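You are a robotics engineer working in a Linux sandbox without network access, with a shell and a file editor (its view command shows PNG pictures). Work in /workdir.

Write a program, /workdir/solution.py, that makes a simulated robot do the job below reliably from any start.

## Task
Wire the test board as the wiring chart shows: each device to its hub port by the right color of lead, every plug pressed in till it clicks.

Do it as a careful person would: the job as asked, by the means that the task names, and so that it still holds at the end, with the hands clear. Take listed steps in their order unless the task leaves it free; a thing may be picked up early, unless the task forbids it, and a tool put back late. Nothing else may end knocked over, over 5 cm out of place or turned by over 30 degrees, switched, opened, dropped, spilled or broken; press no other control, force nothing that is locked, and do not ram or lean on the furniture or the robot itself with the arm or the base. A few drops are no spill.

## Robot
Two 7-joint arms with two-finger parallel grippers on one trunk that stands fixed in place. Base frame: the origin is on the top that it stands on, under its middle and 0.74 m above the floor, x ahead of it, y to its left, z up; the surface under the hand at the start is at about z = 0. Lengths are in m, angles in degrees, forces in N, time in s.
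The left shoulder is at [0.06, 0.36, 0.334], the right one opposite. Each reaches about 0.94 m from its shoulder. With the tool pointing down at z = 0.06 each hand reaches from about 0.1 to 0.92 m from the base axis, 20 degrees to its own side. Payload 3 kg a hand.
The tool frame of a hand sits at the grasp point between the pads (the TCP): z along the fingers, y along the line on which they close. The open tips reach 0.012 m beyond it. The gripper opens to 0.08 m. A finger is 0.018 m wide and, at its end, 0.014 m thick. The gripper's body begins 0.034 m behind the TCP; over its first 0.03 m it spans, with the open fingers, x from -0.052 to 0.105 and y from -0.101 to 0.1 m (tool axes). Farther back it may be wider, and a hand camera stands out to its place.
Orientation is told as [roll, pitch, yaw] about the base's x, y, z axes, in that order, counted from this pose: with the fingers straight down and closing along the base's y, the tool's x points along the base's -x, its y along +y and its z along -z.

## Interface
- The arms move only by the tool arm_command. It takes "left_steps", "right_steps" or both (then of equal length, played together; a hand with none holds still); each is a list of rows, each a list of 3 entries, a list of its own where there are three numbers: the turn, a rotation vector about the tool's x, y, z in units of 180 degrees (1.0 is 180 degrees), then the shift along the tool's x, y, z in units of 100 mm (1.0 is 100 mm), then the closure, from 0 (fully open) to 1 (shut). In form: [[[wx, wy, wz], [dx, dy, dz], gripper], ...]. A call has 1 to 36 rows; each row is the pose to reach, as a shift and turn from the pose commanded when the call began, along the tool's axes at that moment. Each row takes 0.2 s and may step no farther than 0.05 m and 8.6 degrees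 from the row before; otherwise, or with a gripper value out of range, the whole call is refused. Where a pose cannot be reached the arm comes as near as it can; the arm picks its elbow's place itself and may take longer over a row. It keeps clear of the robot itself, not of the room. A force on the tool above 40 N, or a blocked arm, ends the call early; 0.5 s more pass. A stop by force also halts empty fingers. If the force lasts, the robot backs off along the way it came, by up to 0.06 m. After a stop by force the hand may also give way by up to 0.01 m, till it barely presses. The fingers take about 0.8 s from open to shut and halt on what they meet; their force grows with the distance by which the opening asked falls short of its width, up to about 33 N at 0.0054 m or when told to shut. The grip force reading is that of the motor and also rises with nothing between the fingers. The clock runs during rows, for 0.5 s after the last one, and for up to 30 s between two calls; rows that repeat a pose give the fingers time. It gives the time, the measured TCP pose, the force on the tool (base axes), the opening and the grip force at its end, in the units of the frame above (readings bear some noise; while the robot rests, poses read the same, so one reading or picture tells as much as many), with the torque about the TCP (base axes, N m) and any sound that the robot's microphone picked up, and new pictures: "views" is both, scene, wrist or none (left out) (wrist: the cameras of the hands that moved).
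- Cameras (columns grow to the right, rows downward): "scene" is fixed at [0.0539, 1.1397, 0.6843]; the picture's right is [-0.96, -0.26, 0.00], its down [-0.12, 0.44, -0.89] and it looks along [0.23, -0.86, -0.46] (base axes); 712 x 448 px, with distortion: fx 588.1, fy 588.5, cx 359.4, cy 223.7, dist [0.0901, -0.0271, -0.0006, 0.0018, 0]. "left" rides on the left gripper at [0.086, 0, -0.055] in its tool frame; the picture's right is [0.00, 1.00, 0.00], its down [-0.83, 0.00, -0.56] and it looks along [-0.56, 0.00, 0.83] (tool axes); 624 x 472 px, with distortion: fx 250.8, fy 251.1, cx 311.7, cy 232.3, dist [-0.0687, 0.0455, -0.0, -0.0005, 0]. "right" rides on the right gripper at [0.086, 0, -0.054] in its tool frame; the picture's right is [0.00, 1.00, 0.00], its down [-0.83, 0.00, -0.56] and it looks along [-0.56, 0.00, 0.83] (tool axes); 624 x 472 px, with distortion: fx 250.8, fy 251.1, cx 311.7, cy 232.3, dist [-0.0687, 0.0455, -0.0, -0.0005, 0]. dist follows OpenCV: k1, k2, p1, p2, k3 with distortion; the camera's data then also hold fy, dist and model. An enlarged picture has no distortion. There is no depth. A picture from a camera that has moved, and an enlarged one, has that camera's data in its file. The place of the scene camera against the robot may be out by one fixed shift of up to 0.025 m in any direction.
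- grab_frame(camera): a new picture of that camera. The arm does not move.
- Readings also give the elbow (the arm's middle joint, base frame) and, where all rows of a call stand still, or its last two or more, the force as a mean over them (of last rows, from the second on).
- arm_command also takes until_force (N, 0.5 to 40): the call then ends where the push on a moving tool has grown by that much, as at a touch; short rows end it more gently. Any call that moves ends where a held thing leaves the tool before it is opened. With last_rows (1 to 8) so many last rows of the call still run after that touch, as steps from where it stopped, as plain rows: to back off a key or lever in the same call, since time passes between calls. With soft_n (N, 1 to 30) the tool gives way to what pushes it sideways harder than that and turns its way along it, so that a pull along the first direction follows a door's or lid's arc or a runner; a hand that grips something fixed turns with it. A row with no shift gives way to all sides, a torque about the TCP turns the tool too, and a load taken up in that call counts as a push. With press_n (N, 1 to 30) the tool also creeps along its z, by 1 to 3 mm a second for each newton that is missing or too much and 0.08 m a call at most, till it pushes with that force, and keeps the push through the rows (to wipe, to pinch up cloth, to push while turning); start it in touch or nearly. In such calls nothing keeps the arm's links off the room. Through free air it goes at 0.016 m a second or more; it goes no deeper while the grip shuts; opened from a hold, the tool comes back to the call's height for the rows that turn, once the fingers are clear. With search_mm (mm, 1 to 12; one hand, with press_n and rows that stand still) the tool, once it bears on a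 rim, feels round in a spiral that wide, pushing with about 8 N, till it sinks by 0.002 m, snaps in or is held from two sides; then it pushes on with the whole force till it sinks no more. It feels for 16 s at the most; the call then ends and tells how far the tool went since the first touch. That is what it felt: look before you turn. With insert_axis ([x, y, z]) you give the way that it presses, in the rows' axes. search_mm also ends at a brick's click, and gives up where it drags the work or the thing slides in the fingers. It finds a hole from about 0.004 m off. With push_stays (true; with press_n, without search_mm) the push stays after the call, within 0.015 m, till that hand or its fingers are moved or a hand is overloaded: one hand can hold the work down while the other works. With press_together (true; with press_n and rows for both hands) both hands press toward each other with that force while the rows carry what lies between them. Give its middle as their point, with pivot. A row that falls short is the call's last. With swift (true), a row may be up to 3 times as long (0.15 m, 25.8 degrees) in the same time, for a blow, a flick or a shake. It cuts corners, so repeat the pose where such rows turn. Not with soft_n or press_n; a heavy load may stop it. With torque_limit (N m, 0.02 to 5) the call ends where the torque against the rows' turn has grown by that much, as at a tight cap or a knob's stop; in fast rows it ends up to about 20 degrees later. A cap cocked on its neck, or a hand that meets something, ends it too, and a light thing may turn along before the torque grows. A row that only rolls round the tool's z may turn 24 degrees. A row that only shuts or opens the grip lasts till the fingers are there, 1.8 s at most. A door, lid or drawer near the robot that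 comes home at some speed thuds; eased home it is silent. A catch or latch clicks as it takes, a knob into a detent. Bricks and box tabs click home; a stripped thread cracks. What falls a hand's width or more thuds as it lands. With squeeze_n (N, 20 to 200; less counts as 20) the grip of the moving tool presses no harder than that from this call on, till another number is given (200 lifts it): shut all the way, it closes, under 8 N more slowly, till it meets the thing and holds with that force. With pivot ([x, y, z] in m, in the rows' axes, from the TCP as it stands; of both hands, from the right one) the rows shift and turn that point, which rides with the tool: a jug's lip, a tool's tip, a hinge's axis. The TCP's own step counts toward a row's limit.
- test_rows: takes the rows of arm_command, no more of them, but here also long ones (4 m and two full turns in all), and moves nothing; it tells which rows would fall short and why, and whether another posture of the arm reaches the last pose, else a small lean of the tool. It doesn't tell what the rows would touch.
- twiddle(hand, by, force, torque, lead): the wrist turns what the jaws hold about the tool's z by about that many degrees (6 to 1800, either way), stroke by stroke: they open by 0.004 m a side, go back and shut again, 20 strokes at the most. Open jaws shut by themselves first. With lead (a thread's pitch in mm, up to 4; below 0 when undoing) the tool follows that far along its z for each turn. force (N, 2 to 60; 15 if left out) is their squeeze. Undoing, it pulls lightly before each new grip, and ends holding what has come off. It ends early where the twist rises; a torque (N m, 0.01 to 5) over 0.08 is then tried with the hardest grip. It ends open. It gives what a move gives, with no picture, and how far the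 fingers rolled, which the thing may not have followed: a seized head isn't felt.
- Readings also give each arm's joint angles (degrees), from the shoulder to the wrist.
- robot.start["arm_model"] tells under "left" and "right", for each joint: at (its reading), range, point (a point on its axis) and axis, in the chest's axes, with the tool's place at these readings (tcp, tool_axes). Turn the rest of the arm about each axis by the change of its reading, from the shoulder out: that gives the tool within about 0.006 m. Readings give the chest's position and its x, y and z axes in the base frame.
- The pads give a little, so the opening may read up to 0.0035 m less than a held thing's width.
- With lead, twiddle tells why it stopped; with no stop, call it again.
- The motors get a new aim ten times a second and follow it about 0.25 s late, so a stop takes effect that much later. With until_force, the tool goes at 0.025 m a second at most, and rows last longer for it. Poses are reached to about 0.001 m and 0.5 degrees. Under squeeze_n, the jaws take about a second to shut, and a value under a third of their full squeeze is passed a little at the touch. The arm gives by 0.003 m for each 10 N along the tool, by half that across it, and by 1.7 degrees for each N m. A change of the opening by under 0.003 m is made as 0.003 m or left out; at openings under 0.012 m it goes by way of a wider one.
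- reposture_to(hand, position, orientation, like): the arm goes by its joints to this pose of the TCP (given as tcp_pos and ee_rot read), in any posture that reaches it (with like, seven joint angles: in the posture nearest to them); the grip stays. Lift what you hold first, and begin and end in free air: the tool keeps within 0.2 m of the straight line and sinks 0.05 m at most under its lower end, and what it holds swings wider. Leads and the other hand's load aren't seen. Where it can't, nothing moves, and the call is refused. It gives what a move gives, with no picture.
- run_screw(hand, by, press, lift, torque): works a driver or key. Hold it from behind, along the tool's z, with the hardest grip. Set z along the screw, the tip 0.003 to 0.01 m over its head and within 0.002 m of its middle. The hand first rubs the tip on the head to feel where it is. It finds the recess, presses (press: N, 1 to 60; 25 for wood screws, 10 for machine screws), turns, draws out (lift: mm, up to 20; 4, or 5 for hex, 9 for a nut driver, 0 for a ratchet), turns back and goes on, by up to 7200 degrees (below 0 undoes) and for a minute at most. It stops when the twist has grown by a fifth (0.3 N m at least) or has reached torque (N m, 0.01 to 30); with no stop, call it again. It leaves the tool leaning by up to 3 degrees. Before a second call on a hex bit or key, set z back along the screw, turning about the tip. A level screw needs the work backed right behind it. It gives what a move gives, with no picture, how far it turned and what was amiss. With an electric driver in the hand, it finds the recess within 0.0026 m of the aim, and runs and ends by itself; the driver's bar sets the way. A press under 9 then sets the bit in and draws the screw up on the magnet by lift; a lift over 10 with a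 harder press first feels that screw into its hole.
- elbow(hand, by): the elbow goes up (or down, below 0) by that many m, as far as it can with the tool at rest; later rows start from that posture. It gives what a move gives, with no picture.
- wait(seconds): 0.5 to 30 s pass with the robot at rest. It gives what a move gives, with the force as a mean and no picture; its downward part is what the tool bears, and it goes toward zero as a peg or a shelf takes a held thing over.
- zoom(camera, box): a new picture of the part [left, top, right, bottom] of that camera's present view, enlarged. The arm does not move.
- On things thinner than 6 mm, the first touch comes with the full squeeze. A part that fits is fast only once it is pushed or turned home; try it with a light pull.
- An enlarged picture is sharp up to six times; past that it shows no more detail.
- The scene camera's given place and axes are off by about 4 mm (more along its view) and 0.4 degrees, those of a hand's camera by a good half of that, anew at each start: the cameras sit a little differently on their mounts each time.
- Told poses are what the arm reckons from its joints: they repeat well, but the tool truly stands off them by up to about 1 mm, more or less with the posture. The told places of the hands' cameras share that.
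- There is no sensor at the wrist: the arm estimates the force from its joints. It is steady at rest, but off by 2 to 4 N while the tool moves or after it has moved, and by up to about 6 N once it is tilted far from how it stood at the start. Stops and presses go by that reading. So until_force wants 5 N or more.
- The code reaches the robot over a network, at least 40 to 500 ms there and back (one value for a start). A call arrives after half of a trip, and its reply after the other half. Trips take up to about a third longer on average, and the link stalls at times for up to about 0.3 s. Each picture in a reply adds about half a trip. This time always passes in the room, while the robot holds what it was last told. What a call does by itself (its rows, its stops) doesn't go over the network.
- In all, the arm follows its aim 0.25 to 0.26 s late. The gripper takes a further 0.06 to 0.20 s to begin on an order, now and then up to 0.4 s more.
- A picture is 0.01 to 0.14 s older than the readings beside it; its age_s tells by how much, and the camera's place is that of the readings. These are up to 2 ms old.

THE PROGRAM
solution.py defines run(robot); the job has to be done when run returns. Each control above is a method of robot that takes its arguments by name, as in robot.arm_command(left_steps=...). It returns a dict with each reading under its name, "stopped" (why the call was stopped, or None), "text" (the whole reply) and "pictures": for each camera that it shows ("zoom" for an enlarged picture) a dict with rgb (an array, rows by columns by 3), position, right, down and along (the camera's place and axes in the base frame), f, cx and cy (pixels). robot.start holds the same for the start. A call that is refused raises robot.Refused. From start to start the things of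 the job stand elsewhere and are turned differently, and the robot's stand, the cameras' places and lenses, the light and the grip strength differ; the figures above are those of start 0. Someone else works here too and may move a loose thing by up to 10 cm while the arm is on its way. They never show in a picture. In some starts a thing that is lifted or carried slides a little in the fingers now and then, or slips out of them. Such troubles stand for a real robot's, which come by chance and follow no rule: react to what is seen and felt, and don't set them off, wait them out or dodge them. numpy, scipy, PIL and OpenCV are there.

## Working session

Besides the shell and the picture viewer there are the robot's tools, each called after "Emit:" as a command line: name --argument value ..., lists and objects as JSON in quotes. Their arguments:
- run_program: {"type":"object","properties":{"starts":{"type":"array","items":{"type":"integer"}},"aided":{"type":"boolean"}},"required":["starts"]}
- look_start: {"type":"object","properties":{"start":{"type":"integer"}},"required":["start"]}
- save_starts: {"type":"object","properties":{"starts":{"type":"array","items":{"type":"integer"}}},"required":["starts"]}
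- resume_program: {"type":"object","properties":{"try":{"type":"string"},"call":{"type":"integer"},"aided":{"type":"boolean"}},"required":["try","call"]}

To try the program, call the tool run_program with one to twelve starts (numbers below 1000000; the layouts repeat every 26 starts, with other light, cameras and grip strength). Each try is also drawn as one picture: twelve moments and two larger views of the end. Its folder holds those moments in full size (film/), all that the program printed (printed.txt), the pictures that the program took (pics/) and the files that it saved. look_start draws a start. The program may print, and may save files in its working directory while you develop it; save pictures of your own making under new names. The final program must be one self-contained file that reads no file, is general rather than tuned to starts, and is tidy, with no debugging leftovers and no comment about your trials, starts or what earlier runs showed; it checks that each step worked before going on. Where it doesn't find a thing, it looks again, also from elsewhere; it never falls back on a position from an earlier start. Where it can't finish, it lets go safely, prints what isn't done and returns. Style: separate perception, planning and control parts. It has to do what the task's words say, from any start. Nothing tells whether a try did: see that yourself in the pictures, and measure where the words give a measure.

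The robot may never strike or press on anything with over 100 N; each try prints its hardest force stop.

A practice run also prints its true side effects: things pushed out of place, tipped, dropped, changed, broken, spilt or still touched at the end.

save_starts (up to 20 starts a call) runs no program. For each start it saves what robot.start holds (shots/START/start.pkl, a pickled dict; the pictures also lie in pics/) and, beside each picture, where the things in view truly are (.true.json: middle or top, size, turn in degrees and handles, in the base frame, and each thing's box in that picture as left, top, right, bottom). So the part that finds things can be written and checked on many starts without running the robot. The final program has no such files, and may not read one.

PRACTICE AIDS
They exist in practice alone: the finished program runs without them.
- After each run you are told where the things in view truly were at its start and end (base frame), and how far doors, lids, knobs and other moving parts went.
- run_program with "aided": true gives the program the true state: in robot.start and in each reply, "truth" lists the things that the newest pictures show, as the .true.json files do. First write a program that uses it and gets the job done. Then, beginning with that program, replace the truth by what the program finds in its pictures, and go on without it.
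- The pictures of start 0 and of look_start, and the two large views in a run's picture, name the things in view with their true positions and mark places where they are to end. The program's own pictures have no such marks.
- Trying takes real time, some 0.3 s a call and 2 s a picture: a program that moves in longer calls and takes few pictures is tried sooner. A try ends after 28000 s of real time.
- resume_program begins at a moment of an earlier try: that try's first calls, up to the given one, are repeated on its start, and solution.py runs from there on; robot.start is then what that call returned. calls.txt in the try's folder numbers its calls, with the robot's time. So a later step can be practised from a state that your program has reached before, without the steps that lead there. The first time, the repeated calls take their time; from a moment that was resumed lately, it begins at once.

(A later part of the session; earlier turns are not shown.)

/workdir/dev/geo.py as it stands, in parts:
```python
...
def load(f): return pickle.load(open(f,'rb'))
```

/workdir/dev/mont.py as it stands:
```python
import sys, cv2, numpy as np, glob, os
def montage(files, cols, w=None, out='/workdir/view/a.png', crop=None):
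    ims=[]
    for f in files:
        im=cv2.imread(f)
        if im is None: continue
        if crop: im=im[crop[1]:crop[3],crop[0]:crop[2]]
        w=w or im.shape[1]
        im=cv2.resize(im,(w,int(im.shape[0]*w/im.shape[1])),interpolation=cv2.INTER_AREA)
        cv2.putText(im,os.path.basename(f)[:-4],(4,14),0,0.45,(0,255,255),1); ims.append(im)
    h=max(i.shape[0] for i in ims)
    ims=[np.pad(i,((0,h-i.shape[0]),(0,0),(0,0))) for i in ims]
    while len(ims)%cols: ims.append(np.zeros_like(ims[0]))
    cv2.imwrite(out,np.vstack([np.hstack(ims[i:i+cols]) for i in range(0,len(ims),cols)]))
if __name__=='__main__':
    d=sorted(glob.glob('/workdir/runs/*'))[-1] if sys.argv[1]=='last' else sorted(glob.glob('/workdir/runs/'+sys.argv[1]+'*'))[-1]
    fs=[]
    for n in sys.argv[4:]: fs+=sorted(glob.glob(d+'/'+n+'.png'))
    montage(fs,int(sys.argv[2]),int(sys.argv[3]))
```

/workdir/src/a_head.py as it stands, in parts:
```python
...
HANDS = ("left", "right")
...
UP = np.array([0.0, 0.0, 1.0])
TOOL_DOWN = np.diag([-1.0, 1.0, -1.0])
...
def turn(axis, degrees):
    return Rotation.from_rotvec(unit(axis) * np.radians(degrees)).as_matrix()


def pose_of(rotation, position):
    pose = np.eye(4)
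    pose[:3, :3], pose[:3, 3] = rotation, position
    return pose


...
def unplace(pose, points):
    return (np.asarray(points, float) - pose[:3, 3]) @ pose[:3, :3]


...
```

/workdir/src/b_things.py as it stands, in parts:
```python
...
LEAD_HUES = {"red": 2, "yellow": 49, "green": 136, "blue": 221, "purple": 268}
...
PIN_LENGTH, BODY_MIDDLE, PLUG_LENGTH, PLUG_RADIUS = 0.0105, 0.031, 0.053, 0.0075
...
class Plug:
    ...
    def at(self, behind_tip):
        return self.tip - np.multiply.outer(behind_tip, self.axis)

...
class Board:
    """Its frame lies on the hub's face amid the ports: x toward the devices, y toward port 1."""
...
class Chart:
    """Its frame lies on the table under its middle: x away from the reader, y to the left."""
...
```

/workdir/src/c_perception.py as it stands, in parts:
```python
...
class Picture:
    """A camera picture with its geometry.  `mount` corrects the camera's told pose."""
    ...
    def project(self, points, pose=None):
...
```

View /workdir/start0/pics/000_scene.png

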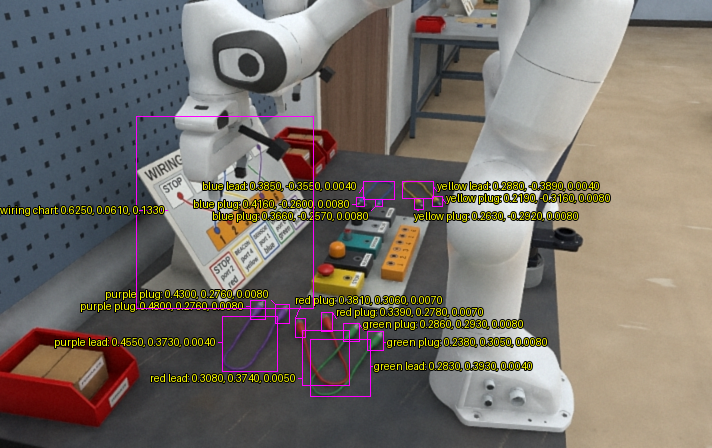

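```bash
cd /workdir && python3 dev/mont.py 009_start3 2 624 oL oR cL bL && cat /tmp/t1.py | head -70 && python3 -c "
import json;d=json.load(open('shots/3/pics/000_scene.true.json'));print(json.dumps(d)[:2500])" ; ls shots/3 shots/3/pics
```

```text
import sys,pickle,json,time
exec(''.join(open('/workdir/src/'+f).read() for f in ('a_head.py','b_things.py','c_perception.py')))
np.set_printoptions(precision=4,suppress=True)
def L(i,n): return pickle.load(open(f'/workdir/runs/009_start{i}/{n}.pkl','rb'))[0]
for i in range(12):
    t0=time.time()
    T=json.load(open(f'/workdir/runs/009_start{i}/truth.json'))
    gL=white_balance(Picture(L(i,'oL'))); gR=white_balance(Picture(L(i,'oR')))
    oL,cL,bL=[Picture(L(i,n),gL) for n in ('oL','cL','bL')]; oR=Picture(L(i,'oR'),gR)
    b=find_board(oR); b2=find_board(oL)
    S=[(p,find_rings(p,b)) for p in (bL,oL)]
    B,m,e=calibrate([s for s in S if s[1]],b)
    ch=find_chart(cL); tc=[t for t in T if 'chart' in t['name']][0]
    w=read_chart(cL,ch)
    print(i,b.pose[:3,3],round(b.yaw,1),b2 is not None,'->',B.pose[:3,3],round(B.yaw,2),[len(s[1]) for s in S],np.median(e).round(2),'chart',(ch.pose[:2,3]-tc['centre'][:2]),''.join('%s%d%d '%(x.colour[0],x.device,x.port+1) for x in w) if w else None)
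    hid=B.outlines((Board.HUB,)+Board.DEVICES+Board.KNOBS)+[ch.outline()]
    out=[]
    for p,cy in ((oL,0.28),(oR,-0.28)):
        for c in LEAD_HUES:
            tint=p.without(p.lead_tint(c),hid)
            for s in spot_plugs(p,tint,(0.38,cy),(0.28,0.28)):
                f=fit_plug([(p,tint)],s,UP,(1e-5,.01,.01,.01,20))
                tt=min([t for t in T if t['name']==c+' plug'],key=lambda t:np.linalg.norm(t['centre']-f.at(.0265)))
                yaw=np.degrees(np.arctan2(f.axis[1],f.axis[0])); lead=[t for t in T if t['name']==c+' lead'][0]
                out.append('%s %.2f/%.2f %.0f,%.0f%s'%(c[0],s.match,f.match,np.linalg.norm(tt['centre']-f.at(.0265))*1000,(yaw-tt['yaw'])%180-90,'' if f.axis@(f.tip-lead['centre'])>0 else '!'))
    print('    ',' | '.join(out),len(find_bins(oL,hid)),round(time.time()-t0,1))
{"time_s": 0.0, "things": [{"name": "red lead", "centre": [0.478, 0.196, 0.005], "corners": [[0.459, 0.251, 0.009], [0.45, 0.128, 0.008], [0.5, 0.119, 0.008], [0.496, 0.251, 0.004]], "top_z": 0.009, "box": [211, 150, 266, 179]}, {"name": "red plug", "centre": [0.446, 0.104, 0.008], "size": [0.015, 0.015, 0.053], "yaw": -11.0, "tilt": 90, "foot_top_z": [0.0, 0.015], "box": [265, 166, 288, 172]}, {"name": "red plug", "centre": [0.495, 0.095, 0.008], "size": [0.015, 0.015, 0.053], "yaw": 169.0, "tilt": 90, "foot_top_z": [0.0, 0.015], "box": [266, 148, 288, 154]}, {"name": "yellow lead", "centre": [0.274, -0.477, 0.004], "corners": [[0.224, -0.419, 0.008], [0.274, -0.532, 0.002], [0.31, -0.522, 0.002], [0.271, -0.401, 0.008]], "top_z": 0.008, "box": [495, 170, 548, 212]}, {"name": "yellow plug", "centre": [0.215, -0.397, 0.008], "size": [0.015, 0.015, 0.053], "yaw": 22.0, "tilt": 90, "foot_top_z": [0.0, 0.015], "box": [490, 210, 509, 224]}, {"name": "yellow plug",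 "centre": [0.262, -0.378, 0.008], "size": [0.015, 0.015, 0.053], "yaw": -159.0, "tilt": 90, "foot_top_z": [0.0, 0.015], "box": [477, 193, 496, 207]}, {"name": "blue lead", "centre": [0.463, -0.451, 0.004], "corners": [[0.405, -0.401, 0.008], [0.471, -0.508, 0.002], [0.506, -0.489, 0.002], [0.448, -0.375, 0.008]], "top_z": 0.008, "box": [465, 104, 513, 145]}, {"name": "blue plug", "centre": [0.392, -0.38, 0.008], "size": [0.015, 0.015, 0.053], "yaw": -151.0, "tilt": 90, "foot_top_z": [0.0, 0.015], "box": [463, 144, 480, 159]}, {"name": "blue plug", "centre": [0.436, -0.354, 0.008], "size": [0.015, 0.015, 0.053], "yaw": 31.0, "tilt": 90, "foot_top_z": [0.0, 0.015], "box": [449, 131, 466, 146]}, {"name": "green lead", "centre": [0.149, 0.145, 0.004], "corners": [[0.121, 0.193, 0.002], [0.134, 0.07, 0.008], [0.184, 0.077, 0.008], [0.16, 0.197, 0.002]], "top_z": 0.008, "box": [252, 269, 311, 309]}, {"name": "green plug", "centre": [0.138, 0.046, 0.008], "size": [0.015, 0.015, 0.053], "yaw": -172.0, "tilt": 90, "foot_top_z": [0.0, 0.015], "box": [311, 280, 333, 292]}, {"name": "green plug", "centre": [0.187, 0.053, 0.008], "size": [0.015, 0.015, 0.053], "yaw": 8.0, "tilt": 90, "foot_top_z": [0.0, 0.015], "box": [304, 261, 327, 271]}, {"name": "purple lead", "centre": [0.433, 0.283, 0.004], "corners": [[0.417, 0.344, 0.002], [0.409, 0.211, 0.008], [0.459, 0.211, 0.008], [0.451, 0.339, 0.002]], "top_z": 0.008, "box": [177, 172, 234, 202]}, {"name": "purple plug", "centre": [0.409, 0.186, 0.008], "size": [0.0
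shots/3:
pics
start.pkl

shots/3/pics:
000_left.json
000_left.png
000_left.true.json
000_right.json
000_right.png
000_right.true.json
000_scene.json
000_scene.png
000_scene.true.json
```

View /workdir/view/a.png

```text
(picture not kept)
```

```bash
cd /workdir && python3 -c "
import pickle,numpy as np
for i in (0,1,2,7,13,24):
    s=pickle.load(open(f'shots/{i}/start.pkl','rb')); print(i,s['chest position'],s['chest axes'][0],s['arm_model']['left']['point'][0],s['arm_model']['right']['point'][0], s['pictures']['scene']['position'])
print(s.keys())
"; ls runs/009_start3 runs/009_start3/film; python3 - <<'E'
import sys; sys.path.insert(0,'/workdir/dev')
from mont import montage
montage([f'/workdir/shots/{i}/pics/000_scene.png' for i in (2,7,13,24)],2,712)
E
```

```text
0 [0.0001, 0.0, 0.3341] [1.0, 0.0, 0.0] [0.06, 0.36, 0.0] [0.06, -0.36, 0.0] [0.0539 1.1397 0.6843]
1 [-0.0, -0.0002, 0.3341] [1.0, 0.0, 0.0] [0.06, 0.36, 0.0] [0.06, -0.36, 0.0] [ 0.0649 -0.8383  0.4381]
2 [0.0001, -0.0, 0.3339] [1.0, 0.0, 0.0] [0.06, 0.36, 0.0] [0.06, -0.36, 0.0] [ 0.0638 -0.8656  0.3226]
7 [-0.0001, -0.0002, 0.334] [1.0, 0.0004, 0.0] [0.06, 0.36, 0.0] [0.06, -0.36, 0.0] [-0.043  -0.053   1.0268]
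13 [-0.0, -0.0, 0.3341] [1.0, 0.0, 0.0] [0.06, 0.36, 0.0] [0.06, -0.36, 0.0] [0.0353 0.8411 0.511 ]
24 [0.0002, -0.0002, 0.3342] [1.0, 0.0, 0.0] [0.06, 0.36, 0.0] [0.06, -0.36, 0.0] [ 0.0085 -0.9524  0.3206]
dict_keys(['stopped', 'text', 'time', 'left_tcp_pos', 'left_ee_rot', 'left_force', 'left_wrist_torque', 'left_finger_gap', 'left_gripper_force', 'left_joint angles', 'left_elbow', 'right_tcp_pos', 'right_ee_rot', 'right_force', 'right_wrist_torque', 'right_finger_gap', 'right_gripper_force', 'right_joint angles', 'right_elbow', 'chest position', 'chest axes', 'pictures', 'arm_model'])
runs/009_start3:
bL.pkl
bL.png
cL.pkl
cL.png
calls.txt
film
film.png
oL.pkl
oL.png
oR.pkl
oR.png
pics
printed.txt
solution.py
truth.json

runs/009_start3/film:
00_0s.png
01_0s.png
02_6s.png
03_6s.png
04_6s.png
05_6s.png
06_12s.png
07_12s.png
08_12s.png
09_12s.png
10_16s.png
11_16s.png
```

View /workdir/view/a.png

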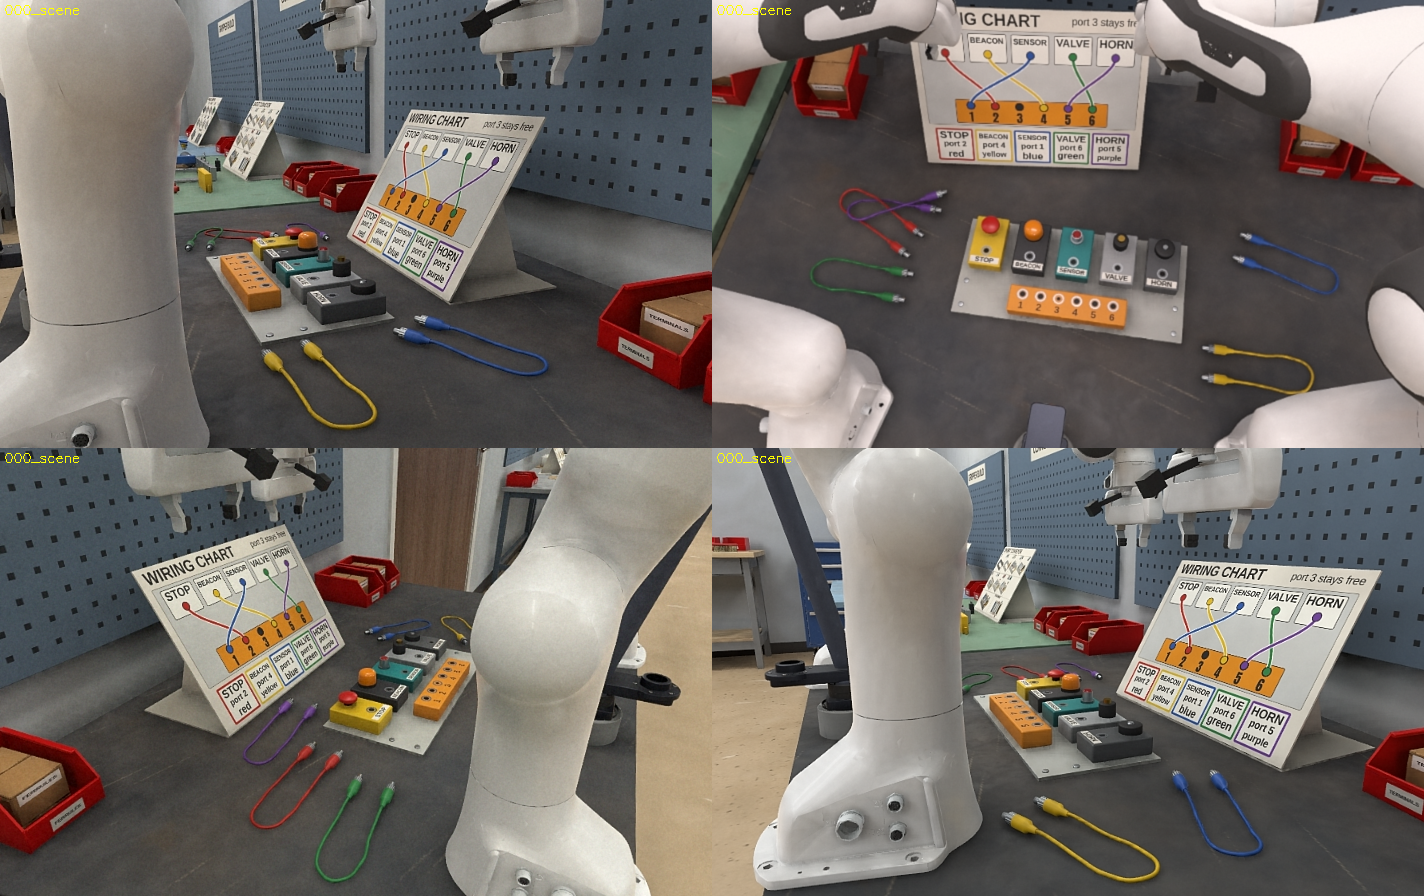

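```bash
cd /workdir && cat > src/d_planning.py <<'E'


# ======================================================================================
# Planning: the arms' kinematics, what is in the way, and the choice of poses and routes
# ======================================================================================

class Arm:
    """One arm's kinematics, and its shape as balls (x, y, z, radius)."""

    # Per joint (modified Denavit-Hartenberg): length, offset, twist.
    LINKS = ((0, 0.333, 0), (0, 0, -90), (0, 0.316, 90), (0.0825, 0, 90), (-0.0825, 0.384, -90), (0, 0, 90), (0.088, 0, 90))
    FOOT = np.array([[0, 0, 0.02, 0.078], [0, 0, 0.09, 0.07], [0, 0, 0.16, 0.062], [0, 0, 0.23, 0.062],
                     [-0.07, 0.03, 0.03, 0.075], [-0.07, -0.03, 0.03, 0.075]])
    # Per ball: the frame that it rides on (7 is the tool's), its place there and its radius.
    UPPER_ARM = ((0, 0, -0.07, 0, 0.06), (0, 0, 0, 0, 0.065), (1, 0, 0, 0.07, 0.06), (1, 0, -0.1, 0, 0.06),
                 (1, 0, -0.17, 0, 0.06), (2, 0, 0, -0.08, 0.06), (2, 0.08, 0.05, 0, 0.06), (3, 0, 0, 0.05, 0.06))
    FOREARM = ((3, -0.08, 0.08, 0, 0.06), (4, 0, 0, -0.23, 0.06), (4, 0, 0.05, -0.17, 0.05), (4, 0, 0.085, -0.09, 0.035))
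    WRIST = ((4, 0, 0.075, 0, 0.055), (5, 0, 0, 0.005, 0.055), (5, 0.088, 0.03, 0, 0.05), (5, 0.088, -0.02, 0, 0.05),
             (6, 0, 0, 0.075, 0.048), (6, 0.05, 0.05, 0.085, 0.028))
    HAND = (tuple((7, 0, y, z, 0.029) for y in np.linspace(-0.076, 0.076, 6) for z in (-0.061, -0.08))
            + ((7, -0.036, 0, -0.05, 0.019), (7, -0.036, 0, -0.072, 0.019), (7, 0.05, 0, -0.095, 0.017),
               (7, 0.093, 0, -0.065, 0.019)))
    SHAPE = np.array(UPPER_ARM + FOREARM + WRIST + HAND)
    NEAR_SHOULDER, FROM_WRIST = len(UPPER_ARM), len(UPPER_ARM + FOREARM)

    def __init__(self, hand, start):
        model = start["arm_model"][hand]
        mirror = 1 if hand == "right" else -1
        self.signs = np.array([mirror, 1, mirror, -1, mirror, -1, mirror])
        self.zeros = np.array([0, 0, 0, 0, 0, 180, 45 * mirror])
        self.low, self.high = np.array(model["range"], float).T
        self.base = np.add(start["chest position"], model["point"][0]) - self.LINKS[0][1] * UP
        self.flange = pose_of(turn(UP, 180 - 45 * mirror), 0.207 * UP)
        self.foot = self.FOOT + np.append(self.base, 0)

    def frames(self, joints):
        """The frames of the seven joints and of the tool, for each row of joint angles."""
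        angles = np.radians(np.atleast_2d(joints) * self.signs + self.zeros)
        frame, frames = pose_of(np.eye(3), self.base), []
        for (length, offset, twist), cos, sin in zip(self.LINKS, np.cos(angles).T, np.sin(angles).T):
            spin = np.tile(np.eye(4), (len(angles), 1, 1))
            spin[:, 0, 0], spin[:, 0, 1], spin[:, 1, 0], spin[:, 1, 1], spin[:, 2, 3] = cos, -sin, sin, cos, offset
            cos, sin = np.cos(np.radians(twist)), np.sin(np.radians(twist))
            frame = frame @ np.array([[1, 0, 0, length], [0, cos, -sin, 0], [0, sin, cos, 0], [0, 0, 0, 1]]) @ spin
            frames.append(frame)
        return np.stack(frames + [frame @ self.flange], axis=1)

    def tool(self, joints):
        poses = self.frames(joints)[:, 7]
        return poses if np.ndim(joints) == 2 else poses[0]

    def balls(self, joints):
        frames = self.frames(joints)[:, self.SHAPE[:, 0].astype(int)]
        centres = np.einsum("nkij,kj->nki", frames[..., :3, :3], self.SHAPE[:, 1:4]) + frames[..., :3, 3]
        return np.concatenate([centres, np.broadcast_to(self.SHAPE[:, 4:], (*centres.shape[:2], 1))], axis=-1)

    def solve(self, poses, seeds, rounds=25):
        """Joint angles for tool poses, with joint 3 kept as in the seed; and which are reached."""
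        joints, free = np.array(seeds, float), [0, 1, 3, 4, 5, 6]
        for _ in range(rounds):
            frames = self.frames(joints)
            tool = frames[:, 7]
            spin = Rotation.from_matrix(poses[:, :3, :3] @ tool[:, :3, :3].swapaxes(1, 2)).as_rotvec()
            error = np.hstack([poses[:, :3, 3] - tool[:, :3, 3], 0.3 * spin])
            axes = frames[:, free, :3, 2] * self.signs[free, None]
            slopes = np.concatenate([np.cross(axes, tool[:, None, :3, 3] - frames[:, free, :3, 3]), 0.3 * axes], axis=2)
            step = np.linalg.solve(slopes @ slopes.swapaxes(1, 2) + 1e-4 * np.eye(6), slopes @ error[..., None])[..., 0]
            joints[:, free] += np.degrees(step) / np.maximum(np.abs(step).max(axis=1, keepdims=True) / 0.4, 1)
            joints = np.clip(joints, self.low + 3, self.high - 3)
        return joints, np.linalg.norm(error, axis=1) < 0.0005

    def postures(self, poses, swivels=(0,)):
        """Elbow-up postures that reach the poses: the index of each one's pose, and its joints."""
        index, swivel, wrap = (grid.ravel() for grid in np.meshgrid(np.arange(len(poses)), swivels, (-90, 90)))
        poses = np.asarray(poses)[index]
        outward = poses[:, :3, 3] - 0.2 * poses[:, :3, 2] - self.base
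        seeds = np.tile([0.0, 10, 0, 120, 0, 50, 0], (len(index), 1))
        seeds[:, 0] = self.signs[0] * np.degrees(np.arctan2(outward[:, 1], outward[:, 0])) - swivel
        seeds[:, 2] = swivel
        twist = Rotation.from_matrix(self.tool(seeds)[:, :3, :3].swapaxes(1, 2) @ poses[:, :3, :3]).as_quat()
        roll = self.signs[6] * 2 * np.degrees(np.arctan2(twist[:, 2], twist[:, 3]))
        middle = (self.low[6] + self.high[6]) / 2 + wrap / 3
        seeds[:, 6] = np.clip((roll - middle + 180) % 360 - 180 + middle, self.low[6] + 5, self.high[6] - 5)
        _, distinct = np.unique(np.column_stack([index, np.round(seeds)]), axis=0, return_index=True)
        joints, reached = self.solve(poses[distinct], seeds[distinct])
        return index[distinct][reached], joints[reached]

    def strain(self, joints):
        """A cost that grows near the joints' limits and with a folded or stretched arm."""
        room = np.minimum(joints - self.low, self.high - joints)
        elbow, wrist = joints[..., 3], joints[..., 5]
        return (np.sum(np.maximum(1 - room / 22, 0) ** 2, axis=-1) * 3 + np.maximum((elbow - 148) / 10, 0) ** 2
                + np.maximum((50 - elbow) / 20, 0) ** 2 + np.maximum((15 - wrist) / 12, 0) ** 2
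                + np.abs(joints[..., 2]) / 100 + (joints[..., 4] / 130) ** 2)


def finger_balls(opening):
    return np.array([[0, side * (opening / 2 + out), z, radius] for side in (-1, 1) for out, z, radius in
                     ((0.007, 0.003, 0.009), (0.009, -0.010, 0.0105), (0.012, -0.024, 0.0125))])


def carried(poses, shape):
    """Balls given in tool axes, for each of the tool's poses."""
    centres = shape[:, :3] @ poses[:, :3, :3].swapaxes(1, 2) + poses[:, None, :3, 3]
    return np.concatenate([centres, np.broadcast_to(shape[:, 3:], (len(poses), len(shape), 1))], axis=-1)


def gap_between(a, b):
    """The least distance between two sets of balls."""
    if a.shape[-2] == 0 or b.shape[-2] == 0:
        return np.full(a.shape[:-2], np.inf)
    p, q = a[..., :3], b[..., :3]
    squares = np.sum(p * p, -1)[..., None] + np.sum(q * q, -1)[..., None, :] - 2 * p @ q.swapaxes(-1, -2)
    return np.min(np.sqrt(np.maximum(squares, 0)) - a[..., 3:] - b[..., None, :, 3], axis=(-1, -2))


def box_distance(points, boxes):
    low, high = np.moveaxis(np.array(boxes), 1, 0)
    outside = np.maximum(low - points[..., None, :], points[..., None, :] - high)
    return np.min(np.linalg.norm(np.maximum(outside, 0), axis=-1) + np.minimum(outside.max(axis=-1), 0), axis=-1)


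class Bench:
    """What is known of the bench and of the things on it."""

    WALL = 0.77
    TOP = ((0.02, -0.57), (0.74, 0.57))
    POST = np.array([[0.03, 0, 0.02, 0.052], [0.03, 0, 0.1, 0.05], [0.02, 0, 0.19, 0.04], [0.0, 0, 0.27, 0.04],
                     [-0.03, 0, 0.35, 0.04], [-0.05, 0, 0.43, 0.04], [-0.07, 0, 0.51, 0.04]])

    def __init__(self):
        self.board = None
        self.chart = None
        self.bins = np.zeros((0, 3))
        self.seated = {}  # hole -> colour
        self.loose = {colour: [] for colour in LEAD_HUES}
        self.cables = {colour: np.zeros((0, 3)) for colour in LEAD_HUES}

    def seated_plug(self, hole):
        return Plug(self.board.holes[hole] - PIN_LENGTH * UP, -UP)

    def cable_exit(self, hole):
        return self.seated_plug(hole).at(PLUG_LENGTH)

    def arches(self):
        """Balls around where the cables of finished leads stand."""
        ends = [[self.cable_exit(hole) for hole in self.seated if self.seated[hole] == colour] for colour in LEAD_HUES]
        tops = [a + share * (b - a) + 0.07 * UP for a, b in (pair for pair in ends if len(pair) == 2)
                for share in (0.1, 0.5, 0.9)]
        return balls(tops, 0.04)

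    def clearance(self, shape):
        """The least distance from each set of balls to anything firm, the table aside."""
        points, radii = shape[..., :3], shape[..., 3]
        distances = [self.WALL - points[..., 0]]
        if self.board is not None:
            boxes = (Board.PLATE, Board.HUB) + Board.DEVICES + Board.KNOBS
            distances.append(box_distance(unplace(self.board.pose, points), boxes))
        if self.chart is not None:
            x, y, z = np.moveaxis(unplace(self.chart.pose, points), -1, 0)
            outside = np.stack([(Chart.LEAN * z - Chart.HALF_DEPTH - x) / np.hypot(1, Chart.LEAN),
                                np.abs(y) - Chart.HALF_WIDTH, z - Chart.HEIGHT])
            distances.append(np.maximum(outside.max(axis=0), np.linalg.norm(np.maximum(outside[:2], 0), axis=0) - 1e-3))
        firm = np.vstack([self.POST, balls(self.bins, 0.025)] + [self.seated_plug(hole).balls() for hole in self.seated])
        return np.minimum(np.min(np.min(distances, axis=0) - radii, axis=-1), gap_between(shape, firm))
E
cat > /tmp/t2.py <<'E'
import sys,pickle,json,time
exec(''.join(open('/workdir/src/'+f).read() for f in ('a_head.py','b_things.py','c_perception.py','d_planning.py')))
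np.set_printoptions(precision=4,suppress=True,linewidth=150)
s=pickle.load(open('/workdir/shots/3/start.pkl','rb'))
for h in HANDS:
    A=Arm(h,s); T=A.tool(np.array(s[h+'_joint angles'])); print(T[:3,3],s[h+'_tcp_pos'],Rotation.from_matrix(T[:3,:3]@TOOL_DOWN).as_euler('xyz',degrees=True),s[h+'_ee_rot'])
    poses=np.array([pose_of(turn(UP,y)@TOOL_DOWN,[0.3,0.0,0.06]) for y in range(0,360,20)])
    t=time.time(); i,q=A.postures(poses); print(time.time()-t,i,q[:,6].round(),A.strain(q).round(1))
# project arm balls on a film/scene picture
ims=[]
for k in (2,7,13,24):
    s=pickle.load(open(f'/workdir/shots/{k}/start.pkl','rb')); p=Picture(s['pictures']['scene']); im=s['pictures']['scene']['rgb'][:,:,::-1].copy()
    B=[Bench.POST]
    for h in HANDS:
        A=Arm(h,s); q=np.array(s[h+'_joint angles']); B+=[A.foot,A.balls(q)[0],carried(A.tool(q[None]),finger_balls(0.08))[0]]
    for b in np.vstack(B):
        d=unplace(p.pose,b[:3])[2]
        if d>0.1: cv2.circle(im,tuple(int(v) for v in p.project(b[:3])),int(b[3]/d*p.focal[0]),(0,255,0),1)
    ims.append(im)
cv2.imwrite('/workdir/view/a.png',np.vstack([np.hstack(ims[:2]),np.hstack(ims[2:])]))
E
python3 /tmp/t2.py
```

```text
[0.6077 0.2489 0.3098] [0.6075, 0.2498, 0.31] [-0.035  0.     0.002] [0.0, 0.0, 0.0]Traceback (most recent call last):
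  File "/tmp/t2.py", line 8, in <module>
    t=time.time(); i,q=A.postures(poses); print(time.time()-t,i,q[:,6].round(),A.strain(q).round(1))
                       ~~~~~~~~~~^^^^^^^
  File "<string>", line 647, in postures
  File "<string>", line 627, in solve
ValueError: operands could not be broadcast together with shapes (6,21,3) (6,1) 
```

View /workdir/view/a.png

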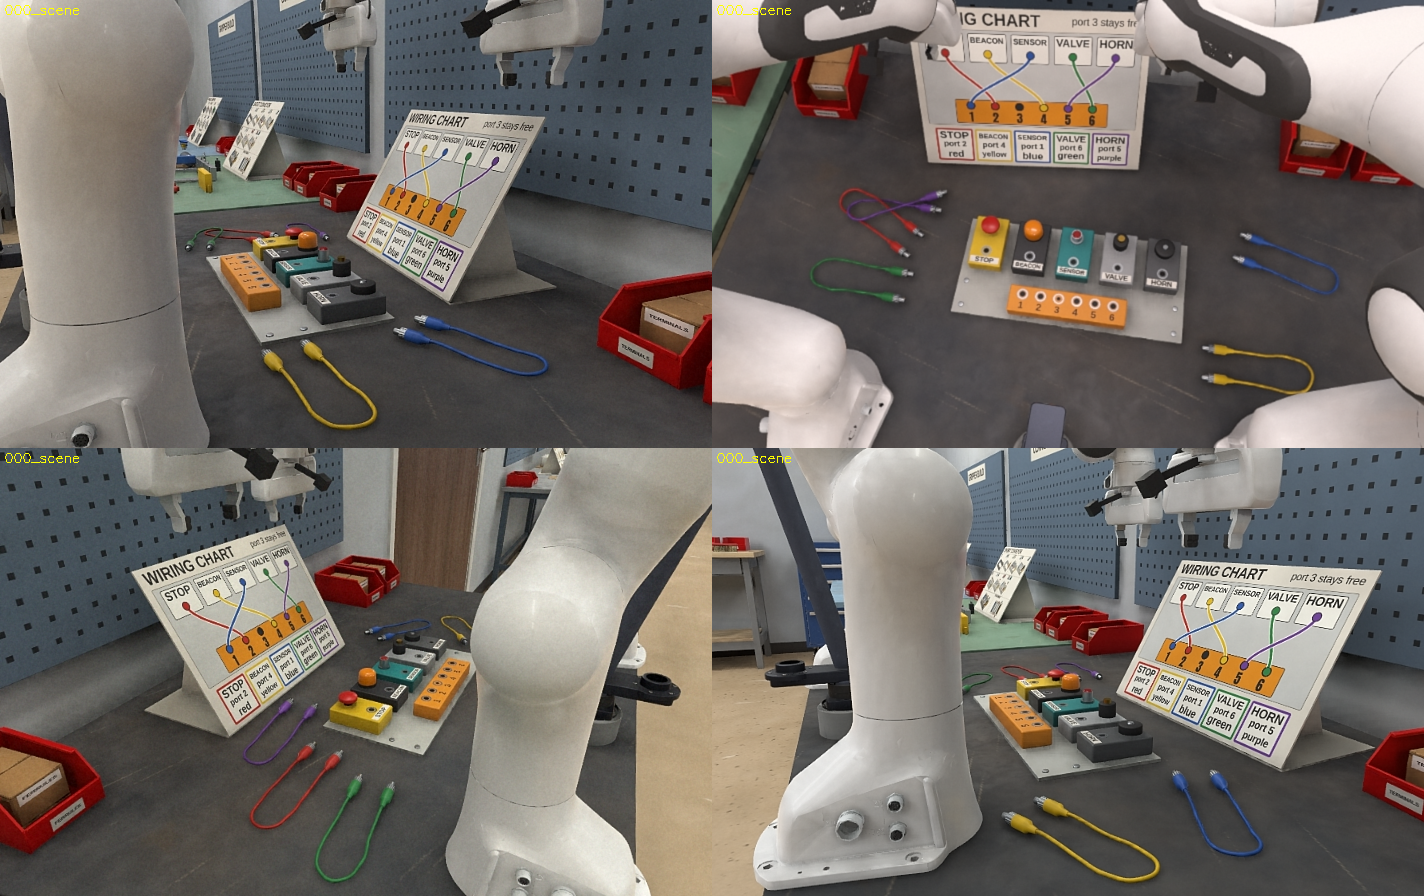

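```bash
cd /workdir && python3 - <<'E'
p='src/d_planning.py'; s=open(p).read()
s=s.replace("""            axes = frames[:, free, :3, 2] * self.signs[free, None]
            slopes = np.concatenate([np.cross(axes, tool[:, None, :3, 3] - frames[:, free, :3, 3]), 0.3 * axes], axis=2)
""","""            axes = frames[:, free][..., :3, 2] * self.signs[free, None]
            levers = tool[:, None, :3, 3] - frames[:, free][..., :3, 3]
            slopes = np.concatenate([np.cross(axes, levers), 0.3 * axes], axis=2)
""")
open(p,'w').write(s)
E
python3 /tmp/t2.py
```

```text
[0.6077 0.2489 0.3098] [0.6075, 0.2498, 0.31] [-0.035  0.     0.002] [0.0, 0.0, 0.0]
0.010988712310791016 [ 0  1  2  5  6  7  8  9 10 11 12 13 14 15 16 17] [  56.   76.   96. -204. -184. -164. -144. -124. -104.  -84.  -64.  -44.  -24.   -4.   16.   36.] [0.  0.  0.  1.7 0.  0.  0.  0.  0.  0.  0.  0.  0.  0.  0.  0. ]
[ 0.4629 -0.2602  0.306 ] [0.4632, -0.2601, 0.3063] [ 0.0324  0.0585 -0.0278] [0.0, 0.0, 0.0]
0.010020971298217773 [ 0  1  2  3  4  5  6  7  8  9 10 11 12 13 16 17] [  56.   36.   16.   -4.  -24.  -44.  -64.  -84. -104. -124. -144. -164. -184. -204.   96.   76.] [0.  0.  0.  0.  0.  0.  0.  0.  0.  0.  0.  0.  0.  1.7 0.  0. ]
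```

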